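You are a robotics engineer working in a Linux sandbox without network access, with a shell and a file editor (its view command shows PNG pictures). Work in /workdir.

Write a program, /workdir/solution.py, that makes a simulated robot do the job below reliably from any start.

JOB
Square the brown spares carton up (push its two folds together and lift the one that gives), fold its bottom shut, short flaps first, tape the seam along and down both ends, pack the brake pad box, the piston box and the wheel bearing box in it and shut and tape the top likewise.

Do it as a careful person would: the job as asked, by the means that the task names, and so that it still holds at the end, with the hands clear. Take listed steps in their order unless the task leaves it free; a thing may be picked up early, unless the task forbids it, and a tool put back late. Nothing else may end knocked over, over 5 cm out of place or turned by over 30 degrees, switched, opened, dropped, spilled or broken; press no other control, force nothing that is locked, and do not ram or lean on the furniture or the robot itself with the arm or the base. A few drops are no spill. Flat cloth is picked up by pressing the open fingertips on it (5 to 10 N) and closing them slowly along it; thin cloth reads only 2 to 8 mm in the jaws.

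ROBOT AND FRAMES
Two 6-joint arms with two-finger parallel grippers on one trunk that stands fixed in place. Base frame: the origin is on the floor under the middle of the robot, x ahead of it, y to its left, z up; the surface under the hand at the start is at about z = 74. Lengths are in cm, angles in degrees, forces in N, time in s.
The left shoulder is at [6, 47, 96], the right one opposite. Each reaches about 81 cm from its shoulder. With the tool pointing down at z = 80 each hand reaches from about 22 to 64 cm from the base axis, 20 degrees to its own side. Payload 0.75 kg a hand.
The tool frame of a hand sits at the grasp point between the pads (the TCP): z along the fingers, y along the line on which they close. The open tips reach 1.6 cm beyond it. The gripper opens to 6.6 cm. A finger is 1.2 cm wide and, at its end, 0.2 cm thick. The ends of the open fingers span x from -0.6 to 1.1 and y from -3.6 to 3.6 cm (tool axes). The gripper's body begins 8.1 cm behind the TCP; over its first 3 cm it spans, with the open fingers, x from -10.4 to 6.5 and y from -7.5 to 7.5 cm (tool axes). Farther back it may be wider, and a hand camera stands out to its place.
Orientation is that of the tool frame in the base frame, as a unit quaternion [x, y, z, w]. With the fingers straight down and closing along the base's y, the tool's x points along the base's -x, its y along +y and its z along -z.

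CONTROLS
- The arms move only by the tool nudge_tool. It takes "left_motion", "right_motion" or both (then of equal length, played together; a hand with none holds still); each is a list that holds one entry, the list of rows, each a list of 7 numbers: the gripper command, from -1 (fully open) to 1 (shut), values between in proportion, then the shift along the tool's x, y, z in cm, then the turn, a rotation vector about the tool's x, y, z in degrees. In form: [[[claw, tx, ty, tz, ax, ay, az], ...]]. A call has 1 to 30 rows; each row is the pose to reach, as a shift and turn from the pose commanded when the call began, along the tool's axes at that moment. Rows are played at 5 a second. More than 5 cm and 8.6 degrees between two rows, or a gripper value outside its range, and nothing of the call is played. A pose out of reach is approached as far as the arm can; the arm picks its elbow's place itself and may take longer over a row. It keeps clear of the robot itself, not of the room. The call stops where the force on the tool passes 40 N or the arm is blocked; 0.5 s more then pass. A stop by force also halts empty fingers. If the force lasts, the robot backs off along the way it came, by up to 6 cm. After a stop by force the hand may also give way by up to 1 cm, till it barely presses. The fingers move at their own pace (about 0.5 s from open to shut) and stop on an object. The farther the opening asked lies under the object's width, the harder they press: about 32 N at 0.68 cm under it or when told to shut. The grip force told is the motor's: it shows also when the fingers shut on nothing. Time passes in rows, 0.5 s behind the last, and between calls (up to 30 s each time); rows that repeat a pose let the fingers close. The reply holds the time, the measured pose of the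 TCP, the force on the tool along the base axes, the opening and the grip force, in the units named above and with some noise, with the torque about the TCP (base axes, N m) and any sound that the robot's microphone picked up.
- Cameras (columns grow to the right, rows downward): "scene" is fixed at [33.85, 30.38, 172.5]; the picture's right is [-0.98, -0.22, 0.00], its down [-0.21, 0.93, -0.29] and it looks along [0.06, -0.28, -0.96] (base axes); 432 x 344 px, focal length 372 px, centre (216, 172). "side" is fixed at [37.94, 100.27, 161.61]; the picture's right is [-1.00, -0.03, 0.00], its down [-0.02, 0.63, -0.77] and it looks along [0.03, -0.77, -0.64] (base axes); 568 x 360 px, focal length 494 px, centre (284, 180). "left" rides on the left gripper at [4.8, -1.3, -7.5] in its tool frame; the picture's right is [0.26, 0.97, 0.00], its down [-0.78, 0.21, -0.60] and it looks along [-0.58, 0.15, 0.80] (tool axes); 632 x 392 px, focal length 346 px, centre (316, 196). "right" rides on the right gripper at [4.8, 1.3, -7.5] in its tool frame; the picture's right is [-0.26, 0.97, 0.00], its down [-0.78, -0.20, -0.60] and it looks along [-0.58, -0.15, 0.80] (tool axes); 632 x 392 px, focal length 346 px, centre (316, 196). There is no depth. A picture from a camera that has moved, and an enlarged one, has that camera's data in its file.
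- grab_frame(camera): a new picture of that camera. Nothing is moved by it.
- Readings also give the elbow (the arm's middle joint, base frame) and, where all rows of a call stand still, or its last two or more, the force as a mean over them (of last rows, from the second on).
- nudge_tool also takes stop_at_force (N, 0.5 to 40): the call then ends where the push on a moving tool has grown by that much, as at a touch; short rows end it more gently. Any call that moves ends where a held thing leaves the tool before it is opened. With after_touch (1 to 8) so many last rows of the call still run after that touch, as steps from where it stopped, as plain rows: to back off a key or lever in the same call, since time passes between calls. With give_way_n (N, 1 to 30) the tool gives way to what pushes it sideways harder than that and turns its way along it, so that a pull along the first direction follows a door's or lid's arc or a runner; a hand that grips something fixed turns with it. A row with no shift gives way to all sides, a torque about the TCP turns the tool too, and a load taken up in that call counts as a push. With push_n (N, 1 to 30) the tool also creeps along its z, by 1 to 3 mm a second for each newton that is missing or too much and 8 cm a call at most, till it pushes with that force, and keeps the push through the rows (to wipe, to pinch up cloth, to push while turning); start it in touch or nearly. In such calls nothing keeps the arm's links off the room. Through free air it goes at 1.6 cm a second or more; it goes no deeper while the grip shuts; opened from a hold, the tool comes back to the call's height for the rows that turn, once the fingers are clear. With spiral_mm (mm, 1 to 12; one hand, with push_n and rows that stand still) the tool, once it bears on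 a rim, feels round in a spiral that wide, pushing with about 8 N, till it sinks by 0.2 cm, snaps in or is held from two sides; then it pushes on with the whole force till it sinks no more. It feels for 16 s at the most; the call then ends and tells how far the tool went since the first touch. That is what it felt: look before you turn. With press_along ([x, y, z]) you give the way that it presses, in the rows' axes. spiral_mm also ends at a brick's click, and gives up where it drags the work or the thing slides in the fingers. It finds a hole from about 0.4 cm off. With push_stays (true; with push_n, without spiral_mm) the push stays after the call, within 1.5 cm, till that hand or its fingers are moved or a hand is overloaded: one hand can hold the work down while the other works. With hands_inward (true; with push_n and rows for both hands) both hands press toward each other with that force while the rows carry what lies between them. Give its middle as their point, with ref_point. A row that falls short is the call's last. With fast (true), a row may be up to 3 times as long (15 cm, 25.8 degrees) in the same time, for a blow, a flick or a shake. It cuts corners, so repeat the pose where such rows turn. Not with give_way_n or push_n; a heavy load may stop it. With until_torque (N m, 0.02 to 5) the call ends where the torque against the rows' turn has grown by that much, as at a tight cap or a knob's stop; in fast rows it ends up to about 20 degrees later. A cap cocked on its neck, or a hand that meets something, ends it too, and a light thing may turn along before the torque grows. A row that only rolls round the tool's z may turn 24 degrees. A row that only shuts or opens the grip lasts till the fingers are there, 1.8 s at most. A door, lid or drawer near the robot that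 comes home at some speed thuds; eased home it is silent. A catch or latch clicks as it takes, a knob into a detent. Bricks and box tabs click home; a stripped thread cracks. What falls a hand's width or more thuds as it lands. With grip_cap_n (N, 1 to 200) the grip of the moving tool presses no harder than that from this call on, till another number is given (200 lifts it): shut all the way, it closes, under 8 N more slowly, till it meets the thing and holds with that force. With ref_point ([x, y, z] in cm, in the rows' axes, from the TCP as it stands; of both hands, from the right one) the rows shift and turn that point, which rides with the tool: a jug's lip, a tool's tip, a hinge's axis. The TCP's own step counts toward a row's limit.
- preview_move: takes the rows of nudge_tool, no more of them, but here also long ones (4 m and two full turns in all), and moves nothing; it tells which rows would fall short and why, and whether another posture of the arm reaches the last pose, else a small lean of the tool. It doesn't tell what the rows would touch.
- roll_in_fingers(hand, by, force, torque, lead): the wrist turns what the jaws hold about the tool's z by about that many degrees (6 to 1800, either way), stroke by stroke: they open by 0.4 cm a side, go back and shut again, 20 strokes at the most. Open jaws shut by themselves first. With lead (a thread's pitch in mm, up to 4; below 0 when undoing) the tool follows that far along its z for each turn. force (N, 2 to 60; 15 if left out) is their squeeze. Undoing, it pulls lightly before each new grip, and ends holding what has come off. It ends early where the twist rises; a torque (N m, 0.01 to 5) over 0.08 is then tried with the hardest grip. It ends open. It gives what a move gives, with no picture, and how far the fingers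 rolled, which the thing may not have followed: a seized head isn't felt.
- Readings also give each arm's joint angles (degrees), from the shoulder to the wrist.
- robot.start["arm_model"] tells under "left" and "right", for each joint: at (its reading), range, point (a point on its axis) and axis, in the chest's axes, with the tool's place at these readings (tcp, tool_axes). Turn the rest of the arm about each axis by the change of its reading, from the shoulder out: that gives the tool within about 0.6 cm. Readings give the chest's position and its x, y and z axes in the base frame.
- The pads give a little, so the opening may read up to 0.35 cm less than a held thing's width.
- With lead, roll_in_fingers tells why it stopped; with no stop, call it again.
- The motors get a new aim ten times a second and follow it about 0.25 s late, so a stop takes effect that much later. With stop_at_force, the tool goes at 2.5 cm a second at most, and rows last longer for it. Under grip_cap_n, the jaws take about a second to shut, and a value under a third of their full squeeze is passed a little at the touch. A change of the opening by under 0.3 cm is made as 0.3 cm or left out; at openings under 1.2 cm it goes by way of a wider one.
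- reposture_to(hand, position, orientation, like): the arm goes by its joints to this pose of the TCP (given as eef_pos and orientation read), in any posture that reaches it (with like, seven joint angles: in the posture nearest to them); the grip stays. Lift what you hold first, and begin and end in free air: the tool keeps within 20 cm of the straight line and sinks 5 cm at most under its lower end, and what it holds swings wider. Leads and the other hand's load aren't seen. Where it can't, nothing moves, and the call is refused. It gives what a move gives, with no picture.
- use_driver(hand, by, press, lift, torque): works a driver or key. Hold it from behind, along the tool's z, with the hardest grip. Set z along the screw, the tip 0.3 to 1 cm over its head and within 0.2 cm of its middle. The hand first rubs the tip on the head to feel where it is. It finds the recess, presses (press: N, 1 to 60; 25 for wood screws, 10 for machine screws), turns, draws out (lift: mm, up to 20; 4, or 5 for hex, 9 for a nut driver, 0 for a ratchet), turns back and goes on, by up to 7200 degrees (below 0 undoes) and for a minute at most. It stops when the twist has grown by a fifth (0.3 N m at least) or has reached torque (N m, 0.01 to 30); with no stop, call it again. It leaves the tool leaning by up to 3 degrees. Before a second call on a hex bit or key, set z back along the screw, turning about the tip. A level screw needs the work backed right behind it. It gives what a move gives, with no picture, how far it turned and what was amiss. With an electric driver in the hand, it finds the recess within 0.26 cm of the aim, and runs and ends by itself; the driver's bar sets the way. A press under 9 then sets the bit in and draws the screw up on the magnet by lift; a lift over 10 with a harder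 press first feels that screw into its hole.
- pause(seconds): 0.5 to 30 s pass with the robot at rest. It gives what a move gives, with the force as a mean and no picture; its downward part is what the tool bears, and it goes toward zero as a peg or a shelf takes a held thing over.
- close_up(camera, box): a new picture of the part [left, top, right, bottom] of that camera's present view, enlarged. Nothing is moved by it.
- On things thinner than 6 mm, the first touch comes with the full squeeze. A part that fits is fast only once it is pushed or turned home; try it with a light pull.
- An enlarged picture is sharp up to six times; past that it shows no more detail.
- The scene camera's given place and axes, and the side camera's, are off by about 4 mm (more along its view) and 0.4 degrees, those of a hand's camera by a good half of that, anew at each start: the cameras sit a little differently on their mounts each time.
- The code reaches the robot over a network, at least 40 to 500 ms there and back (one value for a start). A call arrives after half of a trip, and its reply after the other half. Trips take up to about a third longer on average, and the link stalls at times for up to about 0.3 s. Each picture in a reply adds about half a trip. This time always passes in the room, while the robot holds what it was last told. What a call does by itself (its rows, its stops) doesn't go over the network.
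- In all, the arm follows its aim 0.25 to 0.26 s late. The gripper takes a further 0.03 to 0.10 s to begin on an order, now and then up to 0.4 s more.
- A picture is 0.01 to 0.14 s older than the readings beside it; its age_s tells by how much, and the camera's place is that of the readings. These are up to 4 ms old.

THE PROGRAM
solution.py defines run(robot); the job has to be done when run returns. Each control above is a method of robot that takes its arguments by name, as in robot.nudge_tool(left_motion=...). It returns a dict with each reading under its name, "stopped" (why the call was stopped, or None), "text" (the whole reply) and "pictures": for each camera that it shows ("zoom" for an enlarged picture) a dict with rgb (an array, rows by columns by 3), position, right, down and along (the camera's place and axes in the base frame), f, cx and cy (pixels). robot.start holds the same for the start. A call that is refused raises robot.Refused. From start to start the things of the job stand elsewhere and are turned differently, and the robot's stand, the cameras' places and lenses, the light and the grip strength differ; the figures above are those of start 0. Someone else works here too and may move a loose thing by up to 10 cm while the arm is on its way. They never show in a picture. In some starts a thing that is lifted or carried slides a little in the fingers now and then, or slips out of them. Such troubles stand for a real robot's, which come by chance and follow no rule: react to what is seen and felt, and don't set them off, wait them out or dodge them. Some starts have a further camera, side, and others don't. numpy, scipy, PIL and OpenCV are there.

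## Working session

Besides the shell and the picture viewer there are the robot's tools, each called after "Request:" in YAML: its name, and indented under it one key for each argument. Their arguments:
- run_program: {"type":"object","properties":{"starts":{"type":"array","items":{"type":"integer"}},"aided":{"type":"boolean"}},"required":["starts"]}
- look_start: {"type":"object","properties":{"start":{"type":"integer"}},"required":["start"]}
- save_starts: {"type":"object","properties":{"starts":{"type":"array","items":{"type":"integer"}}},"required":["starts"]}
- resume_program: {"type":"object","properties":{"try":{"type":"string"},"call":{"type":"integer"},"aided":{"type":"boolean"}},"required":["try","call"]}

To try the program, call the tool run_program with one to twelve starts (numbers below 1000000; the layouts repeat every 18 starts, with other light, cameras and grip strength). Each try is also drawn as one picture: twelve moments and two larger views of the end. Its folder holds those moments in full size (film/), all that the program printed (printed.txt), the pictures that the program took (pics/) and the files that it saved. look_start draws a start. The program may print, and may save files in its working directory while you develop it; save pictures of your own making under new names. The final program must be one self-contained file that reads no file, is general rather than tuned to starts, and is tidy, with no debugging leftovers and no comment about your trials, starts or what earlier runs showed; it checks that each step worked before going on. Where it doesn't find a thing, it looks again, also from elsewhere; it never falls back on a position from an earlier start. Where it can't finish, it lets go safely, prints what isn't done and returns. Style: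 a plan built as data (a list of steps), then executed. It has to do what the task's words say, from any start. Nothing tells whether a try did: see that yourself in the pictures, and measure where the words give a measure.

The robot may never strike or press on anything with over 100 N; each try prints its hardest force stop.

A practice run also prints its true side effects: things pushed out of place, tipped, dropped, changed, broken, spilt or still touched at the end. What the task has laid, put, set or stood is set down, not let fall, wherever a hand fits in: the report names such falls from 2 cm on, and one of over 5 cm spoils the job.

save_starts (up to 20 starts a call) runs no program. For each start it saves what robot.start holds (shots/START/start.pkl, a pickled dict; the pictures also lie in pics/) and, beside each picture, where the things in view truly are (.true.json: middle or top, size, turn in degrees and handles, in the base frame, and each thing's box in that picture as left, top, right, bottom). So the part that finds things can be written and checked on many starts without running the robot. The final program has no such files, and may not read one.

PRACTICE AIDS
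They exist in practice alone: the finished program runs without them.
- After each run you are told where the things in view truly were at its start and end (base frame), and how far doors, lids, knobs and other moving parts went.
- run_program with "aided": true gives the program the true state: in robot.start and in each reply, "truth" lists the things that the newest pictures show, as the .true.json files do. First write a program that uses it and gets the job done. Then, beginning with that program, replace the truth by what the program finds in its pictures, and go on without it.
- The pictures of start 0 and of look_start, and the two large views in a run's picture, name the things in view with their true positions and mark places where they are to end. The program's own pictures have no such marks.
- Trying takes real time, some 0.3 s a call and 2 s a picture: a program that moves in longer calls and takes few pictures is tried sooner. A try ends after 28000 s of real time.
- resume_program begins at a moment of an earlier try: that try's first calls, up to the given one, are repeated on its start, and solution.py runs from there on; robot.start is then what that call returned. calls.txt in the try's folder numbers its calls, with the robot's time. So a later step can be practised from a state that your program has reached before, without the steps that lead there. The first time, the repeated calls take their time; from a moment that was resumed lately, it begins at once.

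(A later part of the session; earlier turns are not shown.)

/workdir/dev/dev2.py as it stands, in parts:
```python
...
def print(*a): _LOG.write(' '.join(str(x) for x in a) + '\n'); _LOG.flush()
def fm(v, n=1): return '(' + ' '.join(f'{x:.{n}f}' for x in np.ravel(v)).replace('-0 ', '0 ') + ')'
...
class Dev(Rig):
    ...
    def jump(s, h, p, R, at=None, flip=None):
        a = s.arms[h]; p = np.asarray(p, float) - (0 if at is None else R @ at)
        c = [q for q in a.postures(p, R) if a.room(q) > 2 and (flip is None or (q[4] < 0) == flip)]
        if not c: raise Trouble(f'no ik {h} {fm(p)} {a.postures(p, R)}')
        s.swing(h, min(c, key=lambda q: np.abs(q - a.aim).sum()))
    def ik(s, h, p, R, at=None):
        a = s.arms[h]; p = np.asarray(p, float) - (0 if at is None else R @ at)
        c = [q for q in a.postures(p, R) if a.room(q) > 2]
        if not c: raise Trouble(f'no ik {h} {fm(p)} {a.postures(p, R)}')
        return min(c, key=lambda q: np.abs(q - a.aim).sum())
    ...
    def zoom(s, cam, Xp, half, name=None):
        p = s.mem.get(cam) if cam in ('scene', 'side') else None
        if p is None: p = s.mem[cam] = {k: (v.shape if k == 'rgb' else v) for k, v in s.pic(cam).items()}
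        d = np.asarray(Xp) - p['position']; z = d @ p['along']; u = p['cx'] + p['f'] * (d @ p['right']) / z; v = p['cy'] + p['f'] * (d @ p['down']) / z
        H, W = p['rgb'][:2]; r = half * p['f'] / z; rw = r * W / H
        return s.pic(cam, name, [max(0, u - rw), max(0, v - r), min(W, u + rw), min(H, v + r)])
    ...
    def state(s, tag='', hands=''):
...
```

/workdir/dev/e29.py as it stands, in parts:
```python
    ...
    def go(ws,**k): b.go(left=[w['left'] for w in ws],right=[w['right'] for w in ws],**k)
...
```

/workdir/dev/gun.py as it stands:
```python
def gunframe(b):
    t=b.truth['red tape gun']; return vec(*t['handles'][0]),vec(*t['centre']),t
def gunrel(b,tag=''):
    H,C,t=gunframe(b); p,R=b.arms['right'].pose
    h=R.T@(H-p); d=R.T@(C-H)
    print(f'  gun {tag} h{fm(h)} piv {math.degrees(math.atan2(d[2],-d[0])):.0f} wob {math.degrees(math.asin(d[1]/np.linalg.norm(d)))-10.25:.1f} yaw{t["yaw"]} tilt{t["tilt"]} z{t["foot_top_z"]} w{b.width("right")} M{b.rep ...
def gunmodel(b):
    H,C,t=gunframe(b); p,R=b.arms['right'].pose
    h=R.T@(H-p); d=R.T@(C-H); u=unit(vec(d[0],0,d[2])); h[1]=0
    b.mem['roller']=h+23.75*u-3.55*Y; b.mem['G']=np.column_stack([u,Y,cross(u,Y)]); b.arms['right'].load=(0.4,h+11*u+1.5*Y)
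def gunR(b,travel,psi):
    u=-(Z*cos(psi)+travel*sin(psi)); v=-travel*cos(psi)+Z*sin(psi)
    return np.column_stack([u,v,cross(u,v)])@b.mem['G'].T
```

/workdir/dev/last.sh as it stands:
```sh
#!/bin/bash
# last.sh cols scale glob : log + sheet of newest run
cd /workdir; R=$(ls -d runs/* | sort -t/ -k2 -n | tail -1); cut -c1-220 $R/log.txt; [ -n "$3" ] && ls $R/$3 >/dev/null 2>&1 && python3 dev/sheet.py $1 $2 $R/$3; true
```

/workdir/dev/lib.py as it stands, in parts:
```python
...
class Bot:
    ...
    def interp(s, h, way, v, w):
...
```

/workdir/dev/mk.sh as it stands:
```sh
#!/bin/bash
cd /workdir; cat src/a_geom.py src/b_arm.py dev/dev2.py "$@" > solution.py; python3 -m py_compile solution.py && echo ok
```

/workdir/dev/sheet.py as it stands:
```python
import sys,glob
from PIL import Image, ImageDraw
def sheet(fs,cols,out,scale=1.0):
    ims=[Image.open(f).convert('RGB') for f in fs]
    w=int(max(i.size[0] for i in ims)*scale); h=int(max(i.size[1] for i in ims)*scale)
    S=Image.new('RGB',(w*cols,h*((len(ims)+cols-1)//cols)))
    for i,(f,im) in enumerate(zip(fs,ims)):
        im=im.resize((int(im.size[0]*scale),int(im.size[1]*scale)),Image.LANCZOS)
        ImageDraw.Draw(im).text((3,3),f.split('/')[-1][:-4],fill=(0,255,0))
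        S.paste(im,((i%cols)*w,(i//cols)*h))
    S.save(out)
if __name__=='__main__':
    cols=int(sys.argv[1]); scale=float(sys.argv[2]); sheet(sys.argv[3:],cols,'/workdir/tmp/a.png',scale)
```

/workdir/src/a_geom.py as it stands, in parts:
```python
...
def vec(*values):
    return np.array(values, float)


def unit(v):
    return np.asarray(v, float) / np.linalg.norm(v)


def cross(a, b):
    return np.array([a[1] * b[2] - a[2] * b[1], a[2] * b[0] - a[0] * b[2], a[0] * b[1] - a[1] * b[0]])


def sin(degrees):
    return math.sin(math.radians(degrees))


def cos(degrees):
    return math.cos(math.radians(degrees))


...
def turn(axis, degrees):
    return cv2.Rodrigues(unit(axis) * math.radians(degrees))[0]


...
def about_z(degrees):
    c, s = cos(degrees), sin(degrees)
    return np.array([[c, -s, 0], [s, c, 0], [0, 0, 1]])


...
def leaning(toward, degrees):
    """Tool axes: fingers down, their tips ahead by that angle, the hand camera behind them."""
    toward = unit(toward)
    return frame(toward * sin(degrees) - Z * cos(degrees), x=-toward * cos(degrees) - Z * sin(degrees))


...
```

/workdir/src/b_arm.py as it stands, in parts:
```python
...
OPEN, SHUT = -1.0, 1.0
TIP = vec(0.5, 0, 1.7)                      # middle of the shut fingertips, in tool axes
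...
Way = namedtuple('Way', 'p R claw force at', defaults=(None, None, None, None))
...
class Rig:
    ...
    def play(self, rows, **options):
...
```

Request:
resume_program:
  try: "047_start0"
  call: 49
  aided: true

```text
start 0: the program ran to its end; ended at 113 s after 19 calls; force stops 0; side effects: spares gun was pushed out of place; picture: runs/049_start0/film.png
truly, at the start (base frame, cm): brown spares carton middle [44.7, -6.8, 74.2], turned -95.0 degrees; brake pad box middle [35.7, 30.8, 75.5], turned -66.0 degrees; brown spares carton inside top [40.2, -6.5, 81.8], turned -95.0 degrees; piston box middle [56.8, 17.9, 76.6], turned -100.0 degrees; wheel bearing box middle [49.8, 30.1, 75.4], turned -20.0 degrees; brown spares carton left bottom flap middle [36.5, -3.1, 74.8], turned to 0.0 degrees (shut 90.0, open 0.0); brown spares carton front bottom flap middle [35.8, -6.1, 74.2], turned to 0.0 degrees (shut 90.0, open 0.0); brown spares carton left wall middle [44.9, -3.8, 74.8], turned to 2.0 degrees (shut 90.0, open 0.0); brown spares carton back bottom flap middle [34.5, -21.0, 75.1], turned to 0.0 degrees (shut 90.0, open 0.0); brown spares carton back wall middle [43.3, -21.8, 75.1], turned to 178.0 degrees (shut 90.0, open 0.0); brown spares carton left top flap middle [53.4, -4.6, 74.8], turned to 0.0 degrees (shut 90.0, open 0.0); brown spares carton front top flap middle [53.5, -7.6, 74.2], turned to 0.0 degrees (shut 90.0, open 0.0); brown spares carton back top flap middle [52.2, -22.6, 75.1], turned to 0.0 degrees (shut 90.0, open 0.0); leaflet middle [71.5, -12.5, 87.3], turned -109.0 degrees
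truly, at the end (base frame, cm): brown spares carton middle [32.1, -5.6, 86.6], turned -91.0 degrees; brake pad box middle [35.7, 30.8, 75.5], turned -66.0 degrees; brown spares carton inside top [39.7, -5.7, 91.1], turned -91.0 degrees; piston box middle [56.8, 17.9, 76.6], turned -100.0 degrees; wheel bearing box middle [49.8, 30.1, 75.4], turned -20.0 degrees; brown spares carton left wall middle [39.9, 4.7, 86.6], turned to 87.9 degrees (shut 90.0, open 0.0); brown spares carton right wall middle [39.6, -16.6, 86.6], turned to 87.9 degrees (shut 90.0, open 0.0); brown spares carton right bottom flap middle [39.5, -16.6, 95.1], turned to -0.0 degrees (shut 90.0, open 0.0); brown spares carton left bottom flap middle [39.9, 4.7, 95.1], turned to 0.0 degrees (shut 90.0, open 0.0); brown spares carton left top flap middle [39.9, 4.7, 78.2], turned to 0.0 degrees (shut 90.0, open 0.0); brown spares carton right top flap middle [39.5, -16.6, 78.2], turned to -0.0 degrees (shut 90.0, open 0.0); brown spares carton back wall middle [47.4, -6.3, 86.6], turned to 92.1 degrees (shut 90.0, open 0.0); brown spares carton back bottom flap middle [47.4, -6.3, 95.5], turned to 0.0 degrees (shut 90.0, open 0.0); brown spares carton back top flap middle [47.4, -6.3, 77.8], turned to 0.1 degrees (shut 90.0, open 0.0); brown spares carton front top flap middle [32.1, -5.6, 77.8], turned to 0.9 degrees (shut 90.0, open 0.0); brown spares carton front bottom flap middle [32.1, -5.6, 95.5], turned to 0.0 degrees (shut 90.0, open 0.0)
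truly, parts that move: brown spares carton left bottom flap turns from 90 (shut) to 0 (open) degrees: 0 at the start, 0 to 0 on the way, 0 at the end; brown spares carton front bottom flap turns from 90 (shut) to 0 (open) degrees: 0 at the start, 0 to 0 on the way, 0 at the end; brown spares carton left wall turns from 90 (shut) to 0 (open) degrees: 2 at the start, 2 to 88.2 on the way, 87.9 at the end; brown spares carton back bottom flap turns from 90 (shut) to 0 (open) degrees: 0 at the start, 0 to 0 on the way, 0 at the end; brown spares carton back wall turns from 90 (shut) to 0 (open) degrees: 178 at the start, 91.8 to 178 on the way, 92.1 at the end; brown spares carton left top flap turns from 90 (shut) to 0 (open) degrees: 0 at the start, 0 to 0 on the way, 0 at the end; brown spares carton front top flap turns from 90 (shut) to 0 (open) degrees: 0 at the start, 0 to 1.2 on the way, 0.9 at the end; brown spares carton back top flap turns from 90 (shut) to 0 (open) degrees: 0 at the start, 0 to 0.1 on the way, 0.1 at the end
```

```bash
cd /workdir && dev/last.sh 3 0.9 '[ag]*.png'
```

```text
resumed 84.3 84.3
M [45.85 -5.77 81.7 ] [-0.21 -0.98  0.  ]
left ['(23 55 78 94 79 -132)', '(23 55 78 -86 -79 48)']
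right ['(15 37 123 114 77 -161)', '(15 37 123 -66 -77 19)']
COLLISION left {'piston box': np.float64(0.1)}
COLLISION left {'piston box': np.float64(0.2)}
[98.9] a0 C(46.3 -4.6 74.2) y-102 t0 W(80.7) b(0 0 0 0) t(0 0 0 0) |l(48.4 4.8 81.7) e(0.3 -0.1 0.0) F(-3 10 4) |r(43.8 -16.4 81.7) e(0.2 -0.0 0.0) F(-3 -8 3)
[101.8] a1 C(40.4 -4.7 83.3) y-103 t19 W(85.9) b(0 0 0 0) t(0 0 0 0) |l(45.1 4.8 90.5) e(-0.0 -0.1 -0.2) F(7 2 -4) |r(40.6 -16.4 90.6) e(0.0 0.1 -0.1) F(2 -4 -4)
[106.3] a2 C(31.8 -5.4 90.3) y-92 t89 W(88.0) b(0 0 0 0) t(0 0 0 0) |l(40.1 4.9 90.5) e(0.1 0.0 -0.0) F(5 5 -4) |r(39.8 -16.7 90.4) e(-0.2 0.2 -0.1) F(-4 -7 1)
[108.9] a3 C(32.0 -5.5 86.6) y-91 t90 W(88.2) b(0 0 0 0) t(0 0 1 0) |l(40.2 4.9 86.7) e(0.2 -0.0 0.1) F(-2 9 4) |r(40.0 -16.8 86.6) e(-0.0 0.1 0.1) F(-4 -6 4)
[111.9] a4 C(32.1 -5.6 86.6) y-91 t90 W(87.9) b(0 0 0 0) t(0 0 1 0) |l(40.0 8.0 86.5) e(-0.0 0.1 -0.0) F(3 -2 -5) |r(40.1 -19.9 86.5) e(0.1 0.0 -0.0) F(3 1 -4)
[111.9]  C(32.1 -5.6 86.6) y-91 t90 W(87.9) b(0 0 0 0) t(0 0 1 0)
{'name': 'brown spares carton', 'centre': [32.1, -5.6, 86.6], 'size': [21.0, 10.1, 0.4], 'yaw': -91.0, 'tilt': 90, 'foot_top_z': [81.6, 91.7]}
```

View /workdir/tmp/a.png

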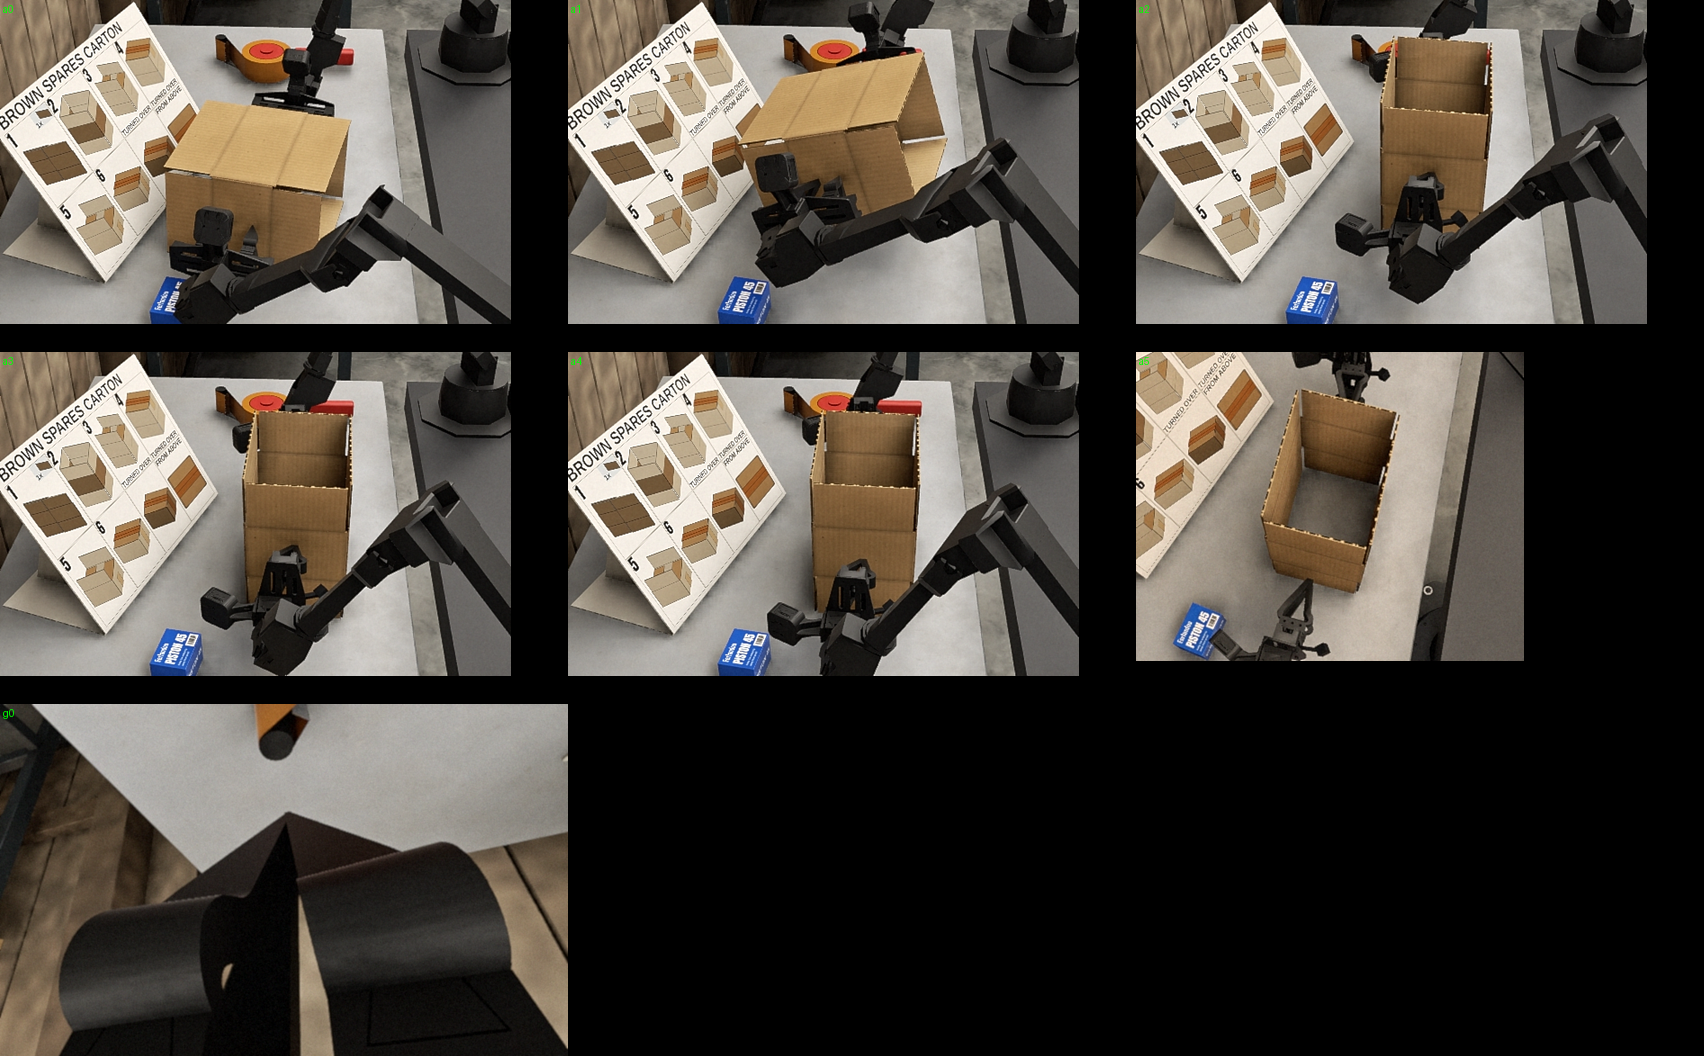

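```bash
cd /workdir
tail -6 runs/049_start0/calls.txt
cat > dev/stand.py <<'EOF'
LEAD=vec(0,0,1.7); TRAIL=vec(1,0,1.7); S={'left':1,'right':-1}
def sframe(b):
    T=b.truth; f=vec(*T['C']['centre']); eL=about_z(T['C']['yaw'])[:,0]
    if eL[1]>0: eL=-eL
    eW=cross(Z,eL); k=vec(*T['C back wall']['centre']) if 'centre' in T['C back wall'] else None
    s=1 if (k-f)@eW>0 else -1; w=T['C left wall']['now']
    M=f+s*7.68*eW+7.5*cos(w)*eL; return M,eL,eW
def both(b,ws,**k): b.go(left=[w['left'] for w in ws],right=[w['right'] for w in ws],**k)
EOF
cat > dev/e30.py <<'EOF'
FROM='049_start0'
def main(b):
    b.zoom('scene',(40,-6,88),25); print(b.truth['C back wall']); M,eL,eW=sframe(b); print(M,eL,eW)
    def look(tag): b.zoom('side',M+9*Z,18,tag); b.state(tag,'lr')
    def ways(th,f=0,off=0,r=5.5):
        o={}
        for h,s in S.items():
            i=s*eL; n=-i*cos(th)+Z*sin(th); a=i*sin(th)+Z*cos(th)
            R=turn(cross(-Z,i),np.interp(th,[0,90,135],[35,25,15]))@leaning(eW,25)
            o[h]=Way(M-10.67*i+4.7*Z+2*eW+r*a+(0.45+off)*n,R,SHUT,force=-f*n,at=TIP)
        return o
    b.go(left=[Way(M-16*eL+12*Z,None,SHUT,at=TIP)],right=[Way(M+16*eL+12*Z,None,SHUT,at=TIP)])
    w=ways(0,0,4)
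    for h in S: b.jump(h,w[h].p,w[h].R,at=TIP)
    both(b,[ways(0)],speed=1); look('a0')
    both(b,[ways(t,1.5) for t in (15,30,45)],speed=1); look('a1')
    both(b,[ways(t,2) for t in (60,75,90)],speed=1); look('a2')
    both(b,[ways(90,0,7)],speed=1.5,hold=2); look('a3')
    both(b,[ways(60,0,1)]+[ways(t,2) for t in (75,90,105,120,132)],speed=1); look('a4')
    both(b,[ways(t,1) for t in (120,105,90)]+[ways(90,0,9)],speed=1.5,hold=2); look('a5'); b.zoom('scene',M,20); b.state()
EOF
dev/mk.sh dev/gun.py dev/stand.py dev/e30.py
```

```text
63 106.7 s close_up
64 108.9 s nudge_tool
65 109.3 s close_up
66 111.9 s nudge_tool
67 112.3 s close_up
68 113.0 s close_up
ok
```

Request:
resume_program:
  try: "049_start0"
  call: 66
  aided: true

```text
start 0: the program ran to its end; ended at 142 s after 17 calls; force stops 0; side effects: spares gun was pushed out of place; picture: runs/050_start0/film.png
truly, at the start (base frame, cm): brown spares carton middle [44.7, -6.8, 74.2], turned -95.0 degrees; brake pad box middle [35.7, 30.8, 75.5], turned -66.0 degrees; brown spares carton inside top [40.2, -6.5, 81.8], turned -95.0 degrees; piston box middle [56.8, 17.9, 76.6], turned -100.0 degrees; wheel bearing box middle [49.8, 30.1, 75.4], turned -20.0 degrees; brown spares carton left bottom flap middle [36.5, -3.1, 74.8], turned to 0.0 degrees (shut 90.0, open 0.0); brown spares carton front bottom flap middle [35.8, -6.1, 74.2], turned to 0.0 degrees (shut 90.0, open 0.0); brown spares carton left wall middle [44.9, -3.8, 74.8], turned to 2.0 degrees (shut 90.0, open 0.0); brown spares carton back bottom flap middle [34.5, -21.0, 75.1], turned to 0.0 degrees (shut 90.0, open 0.0); brown spares carton back wall middle [43.3, -21.8, 75.1], turned to 178.0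 degrees (shut 90.0, open 0.0); brown spares carton left top flap middle [53.4, -4.6, 74.8], turned to 0.0 degrees (shut 90.0, open 0.0); brown spares carton front top flap middle [53.5, -7.6, 74.2], turned to 0.0 degrees (shut 90.0, open 0.0); brown spares carton back top flap middle [52.2, -22.6, 75.1], turned to 0.0 degrees (shut 90.0, open 0.0); leaflet middle [71.5, -12.5, 87.3], turned -109.0 degrees
truly, at the end (base frame, cm): brown spares carton middle [31.9, -5.4, 86.6], turned -91.0 degrees; brake pad box middle [35.7, 30.8, 75.5], turned -66.0 degrees; brown spares carton inside top [39.6, -5.6, 91.1], turned -91.0 degrees; piston box middle [56.8, 17.9, 76.6], turned -100.0 degrees; wheel bearing box middle [49.8, 30.1, 75.4], turned -20.0 degrees; brown spares carton right bottom flap middle [39.6, -13.1, 92.7], turned to 68.3 degrees (shut 90.0, open 0.0); brown spares carton left bottom flap middle [39.6, 1.2, 92.7], turned to 68.6 degrees (shut 90.0, open 0.0); brown spares carton back bottom flap middle [47.3, -6.4, 95.5], turned to -0.6 degrees (shut 90.0, open 0.0); brown spares carton front bottom flap middle [31.8, -5.4, 95.5], turned to -1.5 degrees (shut 90.0, open 0.0); brown spares carton right wall middle [39.4, -16.6, 86.6], turned to 87.4 degrees (shut 90.0, open 0.0); brown spares carton left wall middle [39.8, 4.8, 86.6], turned to 87.4 degrees (shut 90.0, open 0.0); brown spares carton back wall middle [47.2, -6.4, 86.6], turned to 92.6 degrees (shut 90.0, open 0.0); brown spares carton right top flap middle [39.3, -16.6, 78.2], turned to -0.0 degrees (shut 90.0, open 0.0); brown spares carton left top flap middle [39.8, 4.8, 78.2], turned to 0.0 degrees (shut 90.0, open 0.0); brown spares carton back top flap middle [47.2, -6.4, 77.8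], turned to -0.0 degrees (shut 90.0, open 0.0); brown spares carton front top flap middle [32.0, -5.4, 77.8], turned to 1.7 degrees (shut 90.0, open 0.0)
truly, parts that move: brown spares carton left bottom flap turns from 90 (shut) to 0 (open) degrees: 0 at the start, 0 to 127.8 on the way, 68.6 at the end; brown spares carton front bottom flap turns from 90 (shut) to 0 (open) degrees: 0 at the start, -2.5 to 0 on the way, -1.5 at the end; brown spares carton left wall turns from 90 (shut) to 0 (open) degrees: 2 at the start, 2 to 88.2 on the way, 87.4 at the end; brown spares carton back bottom flap turns from 90 (shut) to 0 (open) degrees: 0 at the start, -0.6 to 0 on the way, -0.6 at the end; brown spares carton back wall turns from 90 (shut) to 0 (open) degrees: 178 at the start, 91.8 to 178 on the way, 92.6 at the end; brown spares carton left top flap turns from 90 (shut) to 0 (open) degrees: 0 at the start, 0 to 0 on the way, 0 at the end; brown spares carton front top flap turns from 90 (shut) to 0 (open) degrees: 0 at the start, 0 to 2.5 on the way, 1.7 at the end; brown spares carton back top flap turns from 90 (shut) to 0 (open) degrees: 0 at the start, -0.1 to 2 on the way, -0 at the end
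```

```bash
cd /workdir && dev/last.sh 3 0.9 '[ag]*.png'
```

```text
resumed 111.9 111.9
{'name': 'brown spares carton back wall', 'centre': [47.4, -6.3, 86.6], 'moves': 'turns', 'axis': [0.0, 0.0, 1.0], 'pivot': [47.0, -16.8, 86.6], 'now': 92.1, 'shut_open': [90.0, 0.0]}
[39.77 -6.01 86.6 ] [-0.02 -1.    0.  ] [ 1.   -0.02  0.  ]
[122.6] a0 C(32.1 -5.6 86.6) y-91 t90 W(87.9) b(0 0 0 0) t(0 0 1 0) |l(42.0 5.1 96.8) e(-0.0 0.0 0.0) F(-2 4 0) |r(41.6 -17.2 96.8) e(-0.0 -0.0 0.0) F(-2 -3 0)
[125.3] a1 C(32.4 -5.5 86.6) y-91 t90 W(87.5) b(38 37 0 0) t(0 0 1 2) |l(42.6 1.6 95.5) e(0.7 0.6 -0.0) F(-3 8 2) |r(42.2 -13.7 95.7) e(0.6 -0.5 0.2) F(-2 -6 2)
[128.3] a2 C(32.1 -5.5 86.6) y-91 t90 W(87.5) b(87 84 0 0) t(0 0 2 0) |l(42.3 -0.5 91.7) e(0.4 0.3 -0.0) F(-2 7 4) |r(42.1 -11.4 91.9) e(0.4 -0.2 0.2) F(-1 -3 3)
[131.3] a3 C(32.1 -5.4 86.6) y-91 t90 W(87.1) b(45 44 0 0) t(0 0 2 0) |l(41.9 -1.0 98.8) e(0.0 -0.1 0.0) F(1 -1 -2) |r(41.8 -11.2 98.7) e(0.2 0.0 -0.0) F(1 0 -3)
[135.9] a4 C(32.1 -5.4 86.6) y-91 t90 W(87.4) b(128 127 -2 -1) t(0 0 2 0) |l(42.1 0.1 88.0) e(0.2 -0.2 0.1) F(-2 3 2) |r(41.8 -12.2 88.1) e(0.2 0.1 0.1) F(-2 -1 4)
[140.3] a5 C(31.9 -5.4 86.6) y-91 t90 W(87.4) b(69 68 -2 -1) t(0 0 2 0) |l(41.8 -0.8 100.8) e(-0.0 0.1 0.1) F(1 -1 -2) |r(41.8 -11.3 100.6) e(0.1 -0.1 -0.2) F(0 1 -3)
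[140.3]  C(31.9 -5.4 86.6) y-91 t90 W(87.4) b(69 68 -2 -1) t(0 0 2 0)
```

View /workdir/tmp/a.png

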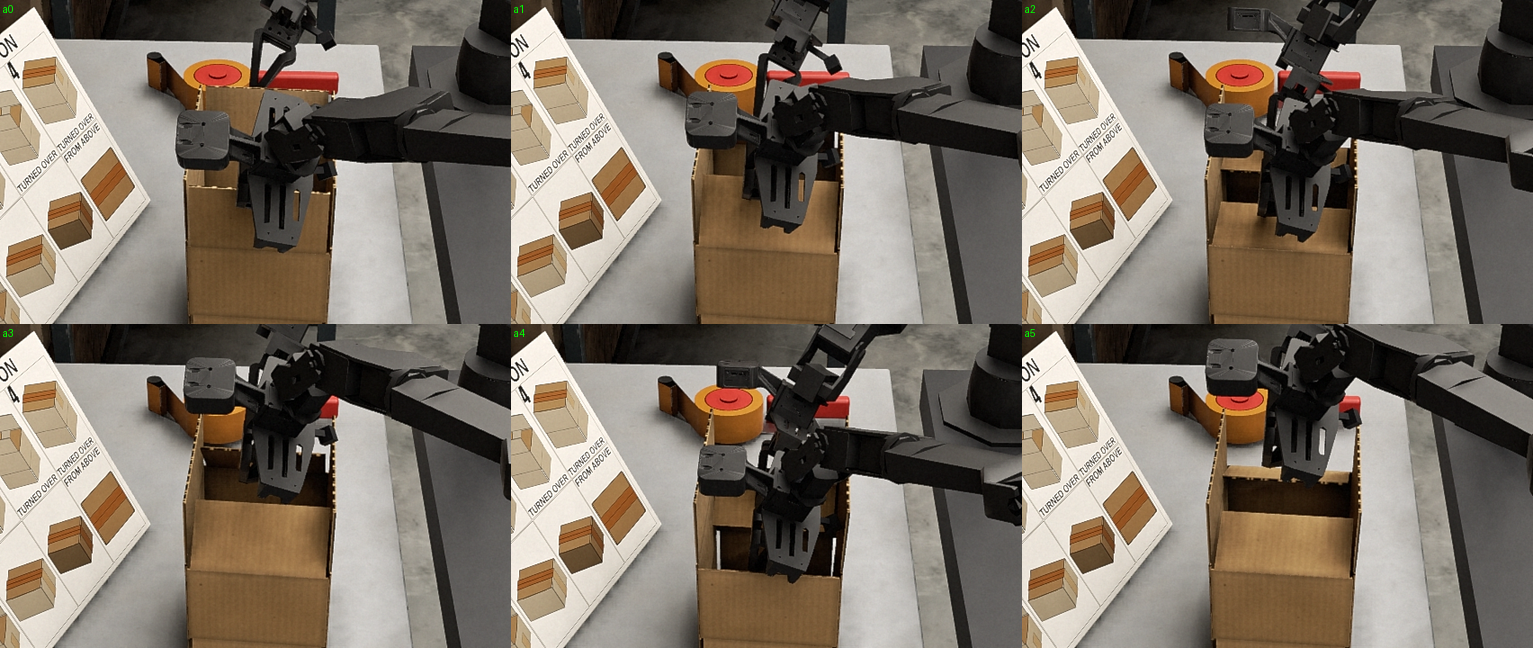

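```bash
cd /workdir
tail -4 runs/050_start0/calls.txt
cat > dev/e31.py <<'EOF'
FROM='050_start0'
def main(b):
    b.zoom('scene',(40,-6,88),25); M,eL,eW=sframe(b); print(M,eL,eW)
    def look(tag): b.zoom('side',M+9*Z,18,tag); b.state(tag,'lr')
    def ways(th,f=0,off=0,up=0,r=5.5):
        o={}
        for h,s in S.items():
            i=s*eW; n=-i*cos(th)+Z*sin(th); a=i*sin(th)+Z*cos(th)
            R=turn(cross(-Z,i),np.interp(th,[0,60],[15,0]))@leaning(s*eL,38)
            o[h]=Way(M-7.68*i+(5.05+up)*Z-s*3.5*eL+r*a+(0.45+off)*n,R,SHUT,force=-f*n,at=TIP)
        return o
    b.go(left=[Way(M-10*eL+18*Z,None,SHUT,at=TIP)],right=[Way(M+10*eL+18*Z,None,SHUT,at=TIP)])
    w=ways(0,0,2.5,6)
    for h in S: b.jump(h,w[h].p,w[h].R,at=TIP)
    both(b,[ways(0,0,2.5)]); both(b,[ways(0,0,0.3)],speed=1); look('a0')
    both(b,[ways(t,2.5) for t in (15,30,45)],speed=1); look('a1')
    both(b,[ways(t,3) for t in (60,75,90)],speed=1); look('a2')
    both(b,[ways(90,6)],hold=5); look('a3')
    both(b,[ways(t,1) for t in (75,60,45)]+[ways(45,0,1,4)],speed=1.5,hold=2); look('a4'); b.zoom('scene',M,20); b.state()
    M,eL,eW=sframe(b); print(M,eL,eW)
    b.jump('right',vec(32,-45,95),leaning(X,30))
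    R=leaning(unit(eL+eW),48); P=M+5.25*Z+5*eL; at=vec(0.8,0,1.7)
    b.go(left=[Way(P+9*Z,R,OPEN,at=at)]); b.go(left=[Way(P,R,force=-8*Z,at=at)],speed=0.8,hold=2); look('a5')
EOF
dev/mk.sh dev/gun.py dev/stand.py dev/e31.py
```

```text
80 136.2 s close_up
81 140.3 s nudge_tool
82 140.7 s close_up
83 141.3 s close_up
ok
```

Request:
resume_program:
  try: "050_start0"
  call: 81
  aided: true

```text
start 0: the program ran to its end; ended at 143 s after 3 calls; force stops 0; side effects: spares gun was pushed out of place; picture: runs/051_start0/film.png
truly, at the start (base frame, cm): brown spares carton middle [44.7, -6.8, 74.2], turned -95.0 degrees; brake pad box middle [35.7, 30.8, 75.5], turned -66.0 degrees; brown spares carton inside top [40.2, -6.5, 81.8], turned -95.0 degrees; piston box middle [56.8, 17.9, 76.6], turned -100.0 degrees; wheel bearing box middle [49.8, 30.1, 75.4], turned -20.0 degrees; brown spares carton left bottom flap middle [36.5, -3.1, 74.8], turned to 0.0 degrees (shut 90.0, open 0.0); brown spares carton front bottom flap middle [35.8, -6.1, 74.2], turned to 0.0 degrees (shut 90.0, open 0.0); brown spares carton left wall middle [44.9, -3.8, 74.8], turned to 2.0 degrees (shut 90.0, open 0.0); brown spares carton back bottom flap middle [34.5, -21.0, 75.1], turned to 0.0 degrees (shut 90.0, open 0.0); brown spares carton back wall middle [43.3, -21.8, 75.1], turned to 178.0 degrees (shut 90.0, open 0.0); brown spares carton left top flap middle [53.4, -4.6, 74.8], turned to 0.0 degrees (shut 90.0, open 0.0); brown spares carton front top flap middle [53.5, -7.6, 74.2], turned to 0.0 degrees (shut 90.0, open 0.0); brown spares carton back top flap middle [52.2, -22.6, 75.1], turned to 0.0 degrees (shut 90.0, open 0.0); leaflet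 middle [71.5, -12.5, 87.3], turned -109.0 degrees
truly, at the end (base frame, cm): brown spares carton middle [32.4, 0.1, 86.6], turned -91.0 degrees; brake pad box middle [35.7, 30.8, 75.5], turned -66.0 degrees; brown spares carton inside top [40.0, 0.0, 91.1], turned -91.0 degrees; piston box middle [56.8, 17.9, 76.6], turned -100.0 degrees; wheel bearing box middle [49.8, 30.1, 75.4], turned -20.0 degrees; brown spares carton front bottom flap middle [32.4, 0.1, 95.5], turned to 0.5 degrees (shut 90.0, open 0.0); brown spares carton left bottom flap middle [40.2, 10.4, 95.1], turned to 1.4 degrees (shut 90.0, open 0.0); brown spares carton right bottom flap middle [39.8, -10.8, 95.1], turned to 1.4 degrees (shut 90.0, open 0.0); brown spares carton back bottom flap middle [47.7, -0.6, 95.5], turned to 0.0 degrees (shut 90.0, open 0.0); brown spares carton left wall middle [40.2, 10.5, 86.6], turned to 88.2 degrees (shut 90.0, open 0.0); brown spares carton right wall middle [39.9, -10.9, 86.6], turned to 88.2 degrees (shut 90.0, open 0.0); brown spares carton back wall middle [47.7, -0.6, 86.6], turned to 91.8 degrees (shut 90.0, open 0.0); brown spares carton front top flap middle [32.4, 0.1, 77.8], turned to 0.1 degrees (shut 90.0, open 0.0); brown spares carton left top flap middle [40.2, 10.5, 78.2], turned to 0.0 degrees (shut 90.0, open 0.0); brown spares carton right top flap middle [39.8, -10.9, 78.2], turned to -0.0 degrees (shut 90.0, open 0.0); brown spares carton back top flap middle [47.6, -0.6, 77.8], turned to 1.2 degrees (shut 90.0, open 0.0)
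truly, parts that move: brown spares carton left bottom flap turns from 90 (shut) to 0 (open) degrees: 0 at the start, 0 to 13 on the way, 1.4 at the end; brown spares carton front bottom flap turns from 90 (shut) to 0 (open) degrees: 0 at the start, 0 to 0.6 on the way, 0.5 at the end; brown spares carton left wall turns from 90 (shut) to 0 (open) degrees: 2 at the start, 2 to 88.2 on the way, 88.2 at the end; brown spares carton back bottom flap turns from 90 (shut) to 0 (open) degrees: 0 at the start, 0 to 0 on the way, 0 at the end; brown spares carton back wall turns from 90 (shut) to 0 (open) degrees: 178 at the start, 91.8 to 178 on the way, 91.8 at the end; brown spares carton left top flap turns from 90 (shut) to 0 (open) degrees: 0 at the start, 0 to 0 on the way, 0 at the end; brown spares carton front top flap turns from 90 (shut) to 0 (open) degrees: 0 at the start, -2.6 to 0.9 on the way, 0.1 at the end; brown spares carton back top flap turns from 90 (shut) to 0 (open) degrees: 0 at the start, 0 to 3.6 on the way, 1.2 at the end
```

```bash
cd /workdir && dev/last.sh 3 0.9 '[ag]*.png'
```

```text
resumed 137.6 135.9
[40.07 -0.27 86.6 ] [-0.02 -1.    0.  ] [ 1.   -0.02  0.  ]
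TROUBLE no ik right (51.1 -4.6 104.7) [] , line 470, 
```

View /workdir/tmp/a.png

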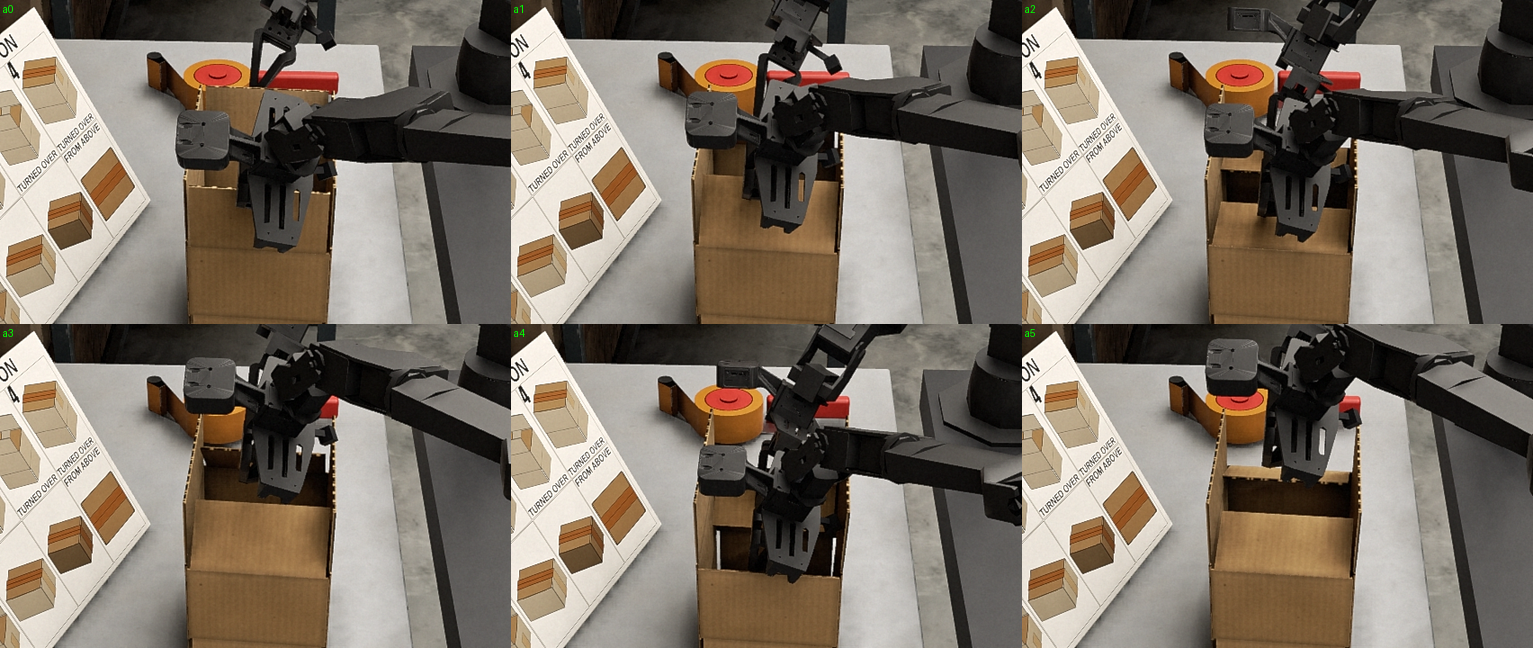

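```bash
cd /workdir && paste <(sed -n 60,84p runs/050_start0/calls.txt) <(sed -n 60,84p runs/051_start0/calls.txt); cat runs/051_start0/printed.txt | head; ls runs/051_start0 runs/051_start0/film
```

```text
60 101.8 s nudge_tool	60 101.8 s nudge_tool
61 102.1 s close_up	61 102.1 s close_up
62 106.3 s nudge_tool	62 106.3 s nudge_tool
63 106.7 s close_up	63 106.7 s close_up
64 108.9 s nudge_tool	64 108.9 s nudge_tool
65 109.3 s close_up	65 109.3 s close_up
66 111.9 s nudge_tool	66 111.9 s nudge_tool
67 112.3 s close_up	67 112.3 s close_up
68 114.4 s nudge_tool	68 114.4 s nudge_tool
69 117.3 s reposture_to	69 114.8 s reposture_to
70 120.7 s reposture_to	70 118.2 s reposture_to
71 122.6 s nudge_tool	71 120.1 s nudge_tool
72 123.0 s close_up	72 120.4 s close_up
73 125.3 s nudge_tool	73 122.8 s nudge_tool
74 125.7 s close_up	74 123.2 s close_up
75 128.3 s nudge_tool	75 125.6 s nudge_tool
76 128.7 s close_up	76 126.0 s close_up
77 131.3 s nudge_tool	77 128.5 s nudge_tool
78 131.6 s close_up	78 128.9 s close_up
79 135.9 s nudge_tool	79 133.2 s nudge_tool
80 136.2 s close_up	80 133.5 s close_up
81 140.3 s nudge_tool	81 137.6 s nudge_tool
82 140.7 s close_up	82 137.9 s close_up
83 141.3 s close_up	83 140.5 s nudge_tool
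	84 142.9 s reposture_to
runs/051_start0:
calls.txt
film
film.png
log.txt
pics
printed.txt
solution.py
state.pkl

runs/051_start0/film:
00_109s.png
01_109s.png
02_118s.png
03_118s.png
04_126s.png
05_126s.png
06_133s.png
07_133s.png
08_141s.png
09_141s.png
10_143s.png
11_143s.png
```

View /workdir/runs/051_start0/film.png

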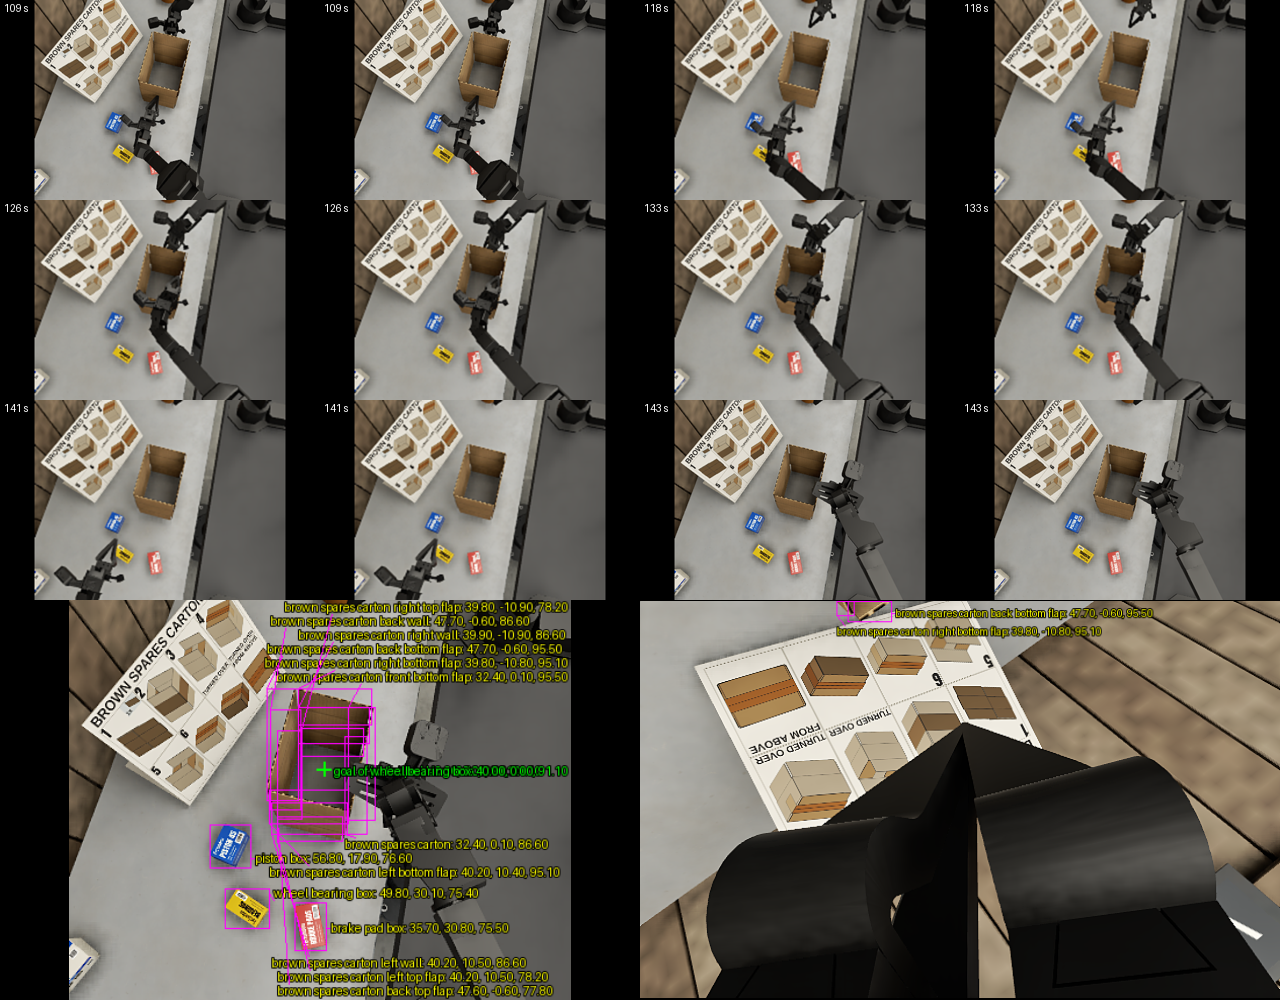

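```bash
cd /workdir
cat >> dev/stand.py <<'EOF'
def glide2(b,w,step=5):
    q={h:b.ik(h,w[h].p,w[h].R,w[h].at) for h in w}; n=max(1,math.ceil(max(np.abs(q[h]-b.arms[h].aim).max() for h in q)/step))
    print('glide',{h:fm(q[h],0) for h in q})
    b.play({h:[(b.arms[h].aim+k/n*(q[h]-b.arms[h].aim),b.arms[h].claw if w[h].claw is None else w[h].claw,np.zeros(3),np.zeros(3)) for k in range(1,n+1)] for h in q})
EOF
cat > dev/e31.py <<'EOF'
FROM='049_start0'
def main(b):
    b.zoom('scene',(40,-6,88),25); M,eL,eW=sframe(b); print(M,eL,eW)
    def look(tag): b.zoom('side',M+9*Z,18,tag); b.state(tag,'lr')
    def ways(th,f=0,off=0,r=5.5):
        o={}
        for h,s in S.items():
            i=s*eL; n=-i*cos(th)+Z*sin(th); a=i*sin(th)+Z*cos(th)
            R=turn(cross(-Z,i),np.interp(th,[0,90,135],[35,25,15]))@leaning(eW,25)
            o[h]=Way(M-10.67*i+4.7*Z+2*eW+r*a+(0.45+off)*n,R,SHUT,force=-f*n,at=TIP)
        return o
    b.go(left=[Way(M-16*eL+12*Z,None,SHUT,at=TIP)],right=[Way(M+16*eL+12*Z,None,SHUT,at=TIP)])
    glide2(b,ways(0,0,5))
    both(b,[ways(0)],speed=1.5)
    both(b,[ways(t,2) for t in (15,30,45,60,75,90,105,120,132)],speed=1.2)
    both(b,[ways(t,1) for t in (120,105,90)]+[ways(90,0,12)],speed=2); look('a')
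    def ways(th,f=0,off=0,up=0,r=5.5):
        o={}
        for h,s in S.items():
            i=s*eW; n=-i*cos(th)+Z*sin(th); a=i*sin(th)+Z*cos(th)
            R=turn(cross(-Z,i),np.interp(th,[0,60],[10,0]))@leaning(s*eL,40)
            o[h]=Way(M-7.68*i+(5.05+up)*Z-s*3.5*eL+r*a+(0.45+off)*n,R,SHUT,force=-f*n,at=TIP)
        return o
    b.go(left=[Way(M-10*eL+18*Z,None,SHUT,at=TIP)],right=[Way(M+10*eL+18*Z,None,SHUT,at=TIP)])
    glide2(b,ways(0,0,2.5,5))
    both(b,[ways(0,0,2.5)]); both(b,[ways(0,0,0.3)],speed=1); look('a0')
    both(b,[ways(t,2.5) for t in (15,30,45)],speed=1); look('a1')
    both(b,[ways(t,3) for t in (60,75,90)],speed=1); look('a2')
    both(b,[ways(90,6)],hold=5); look('a3')
    both(b,[ways(t,1) for t in (75,60,45)]+[ways(45,0,1,4)],speed=1.5,hold=2); look('a4'); b.zoom('scene',M,20); b.state()
    M,eL,eW=sframe(b); print(M,eL,eW)
    glide2(b,{'right':Way(vec(32,-45,97),leaning(X,30),OPEN)})
    R=leaning(unit(eL+eW),48); P=M+5.25*Z+5*eL; at=vec(0.8,0,1.7)
    b.go(left=[Way(P+9*Z,R,OPEN,at=at)]); b.go(left=[Way(P,R,force=-8*Z,at=at)],speed=0.8,hold=2); look('a5')
EOF
dev/mk.sh dev/gun.py dev/stand.py dev/e31.py
```

```text
ok
```

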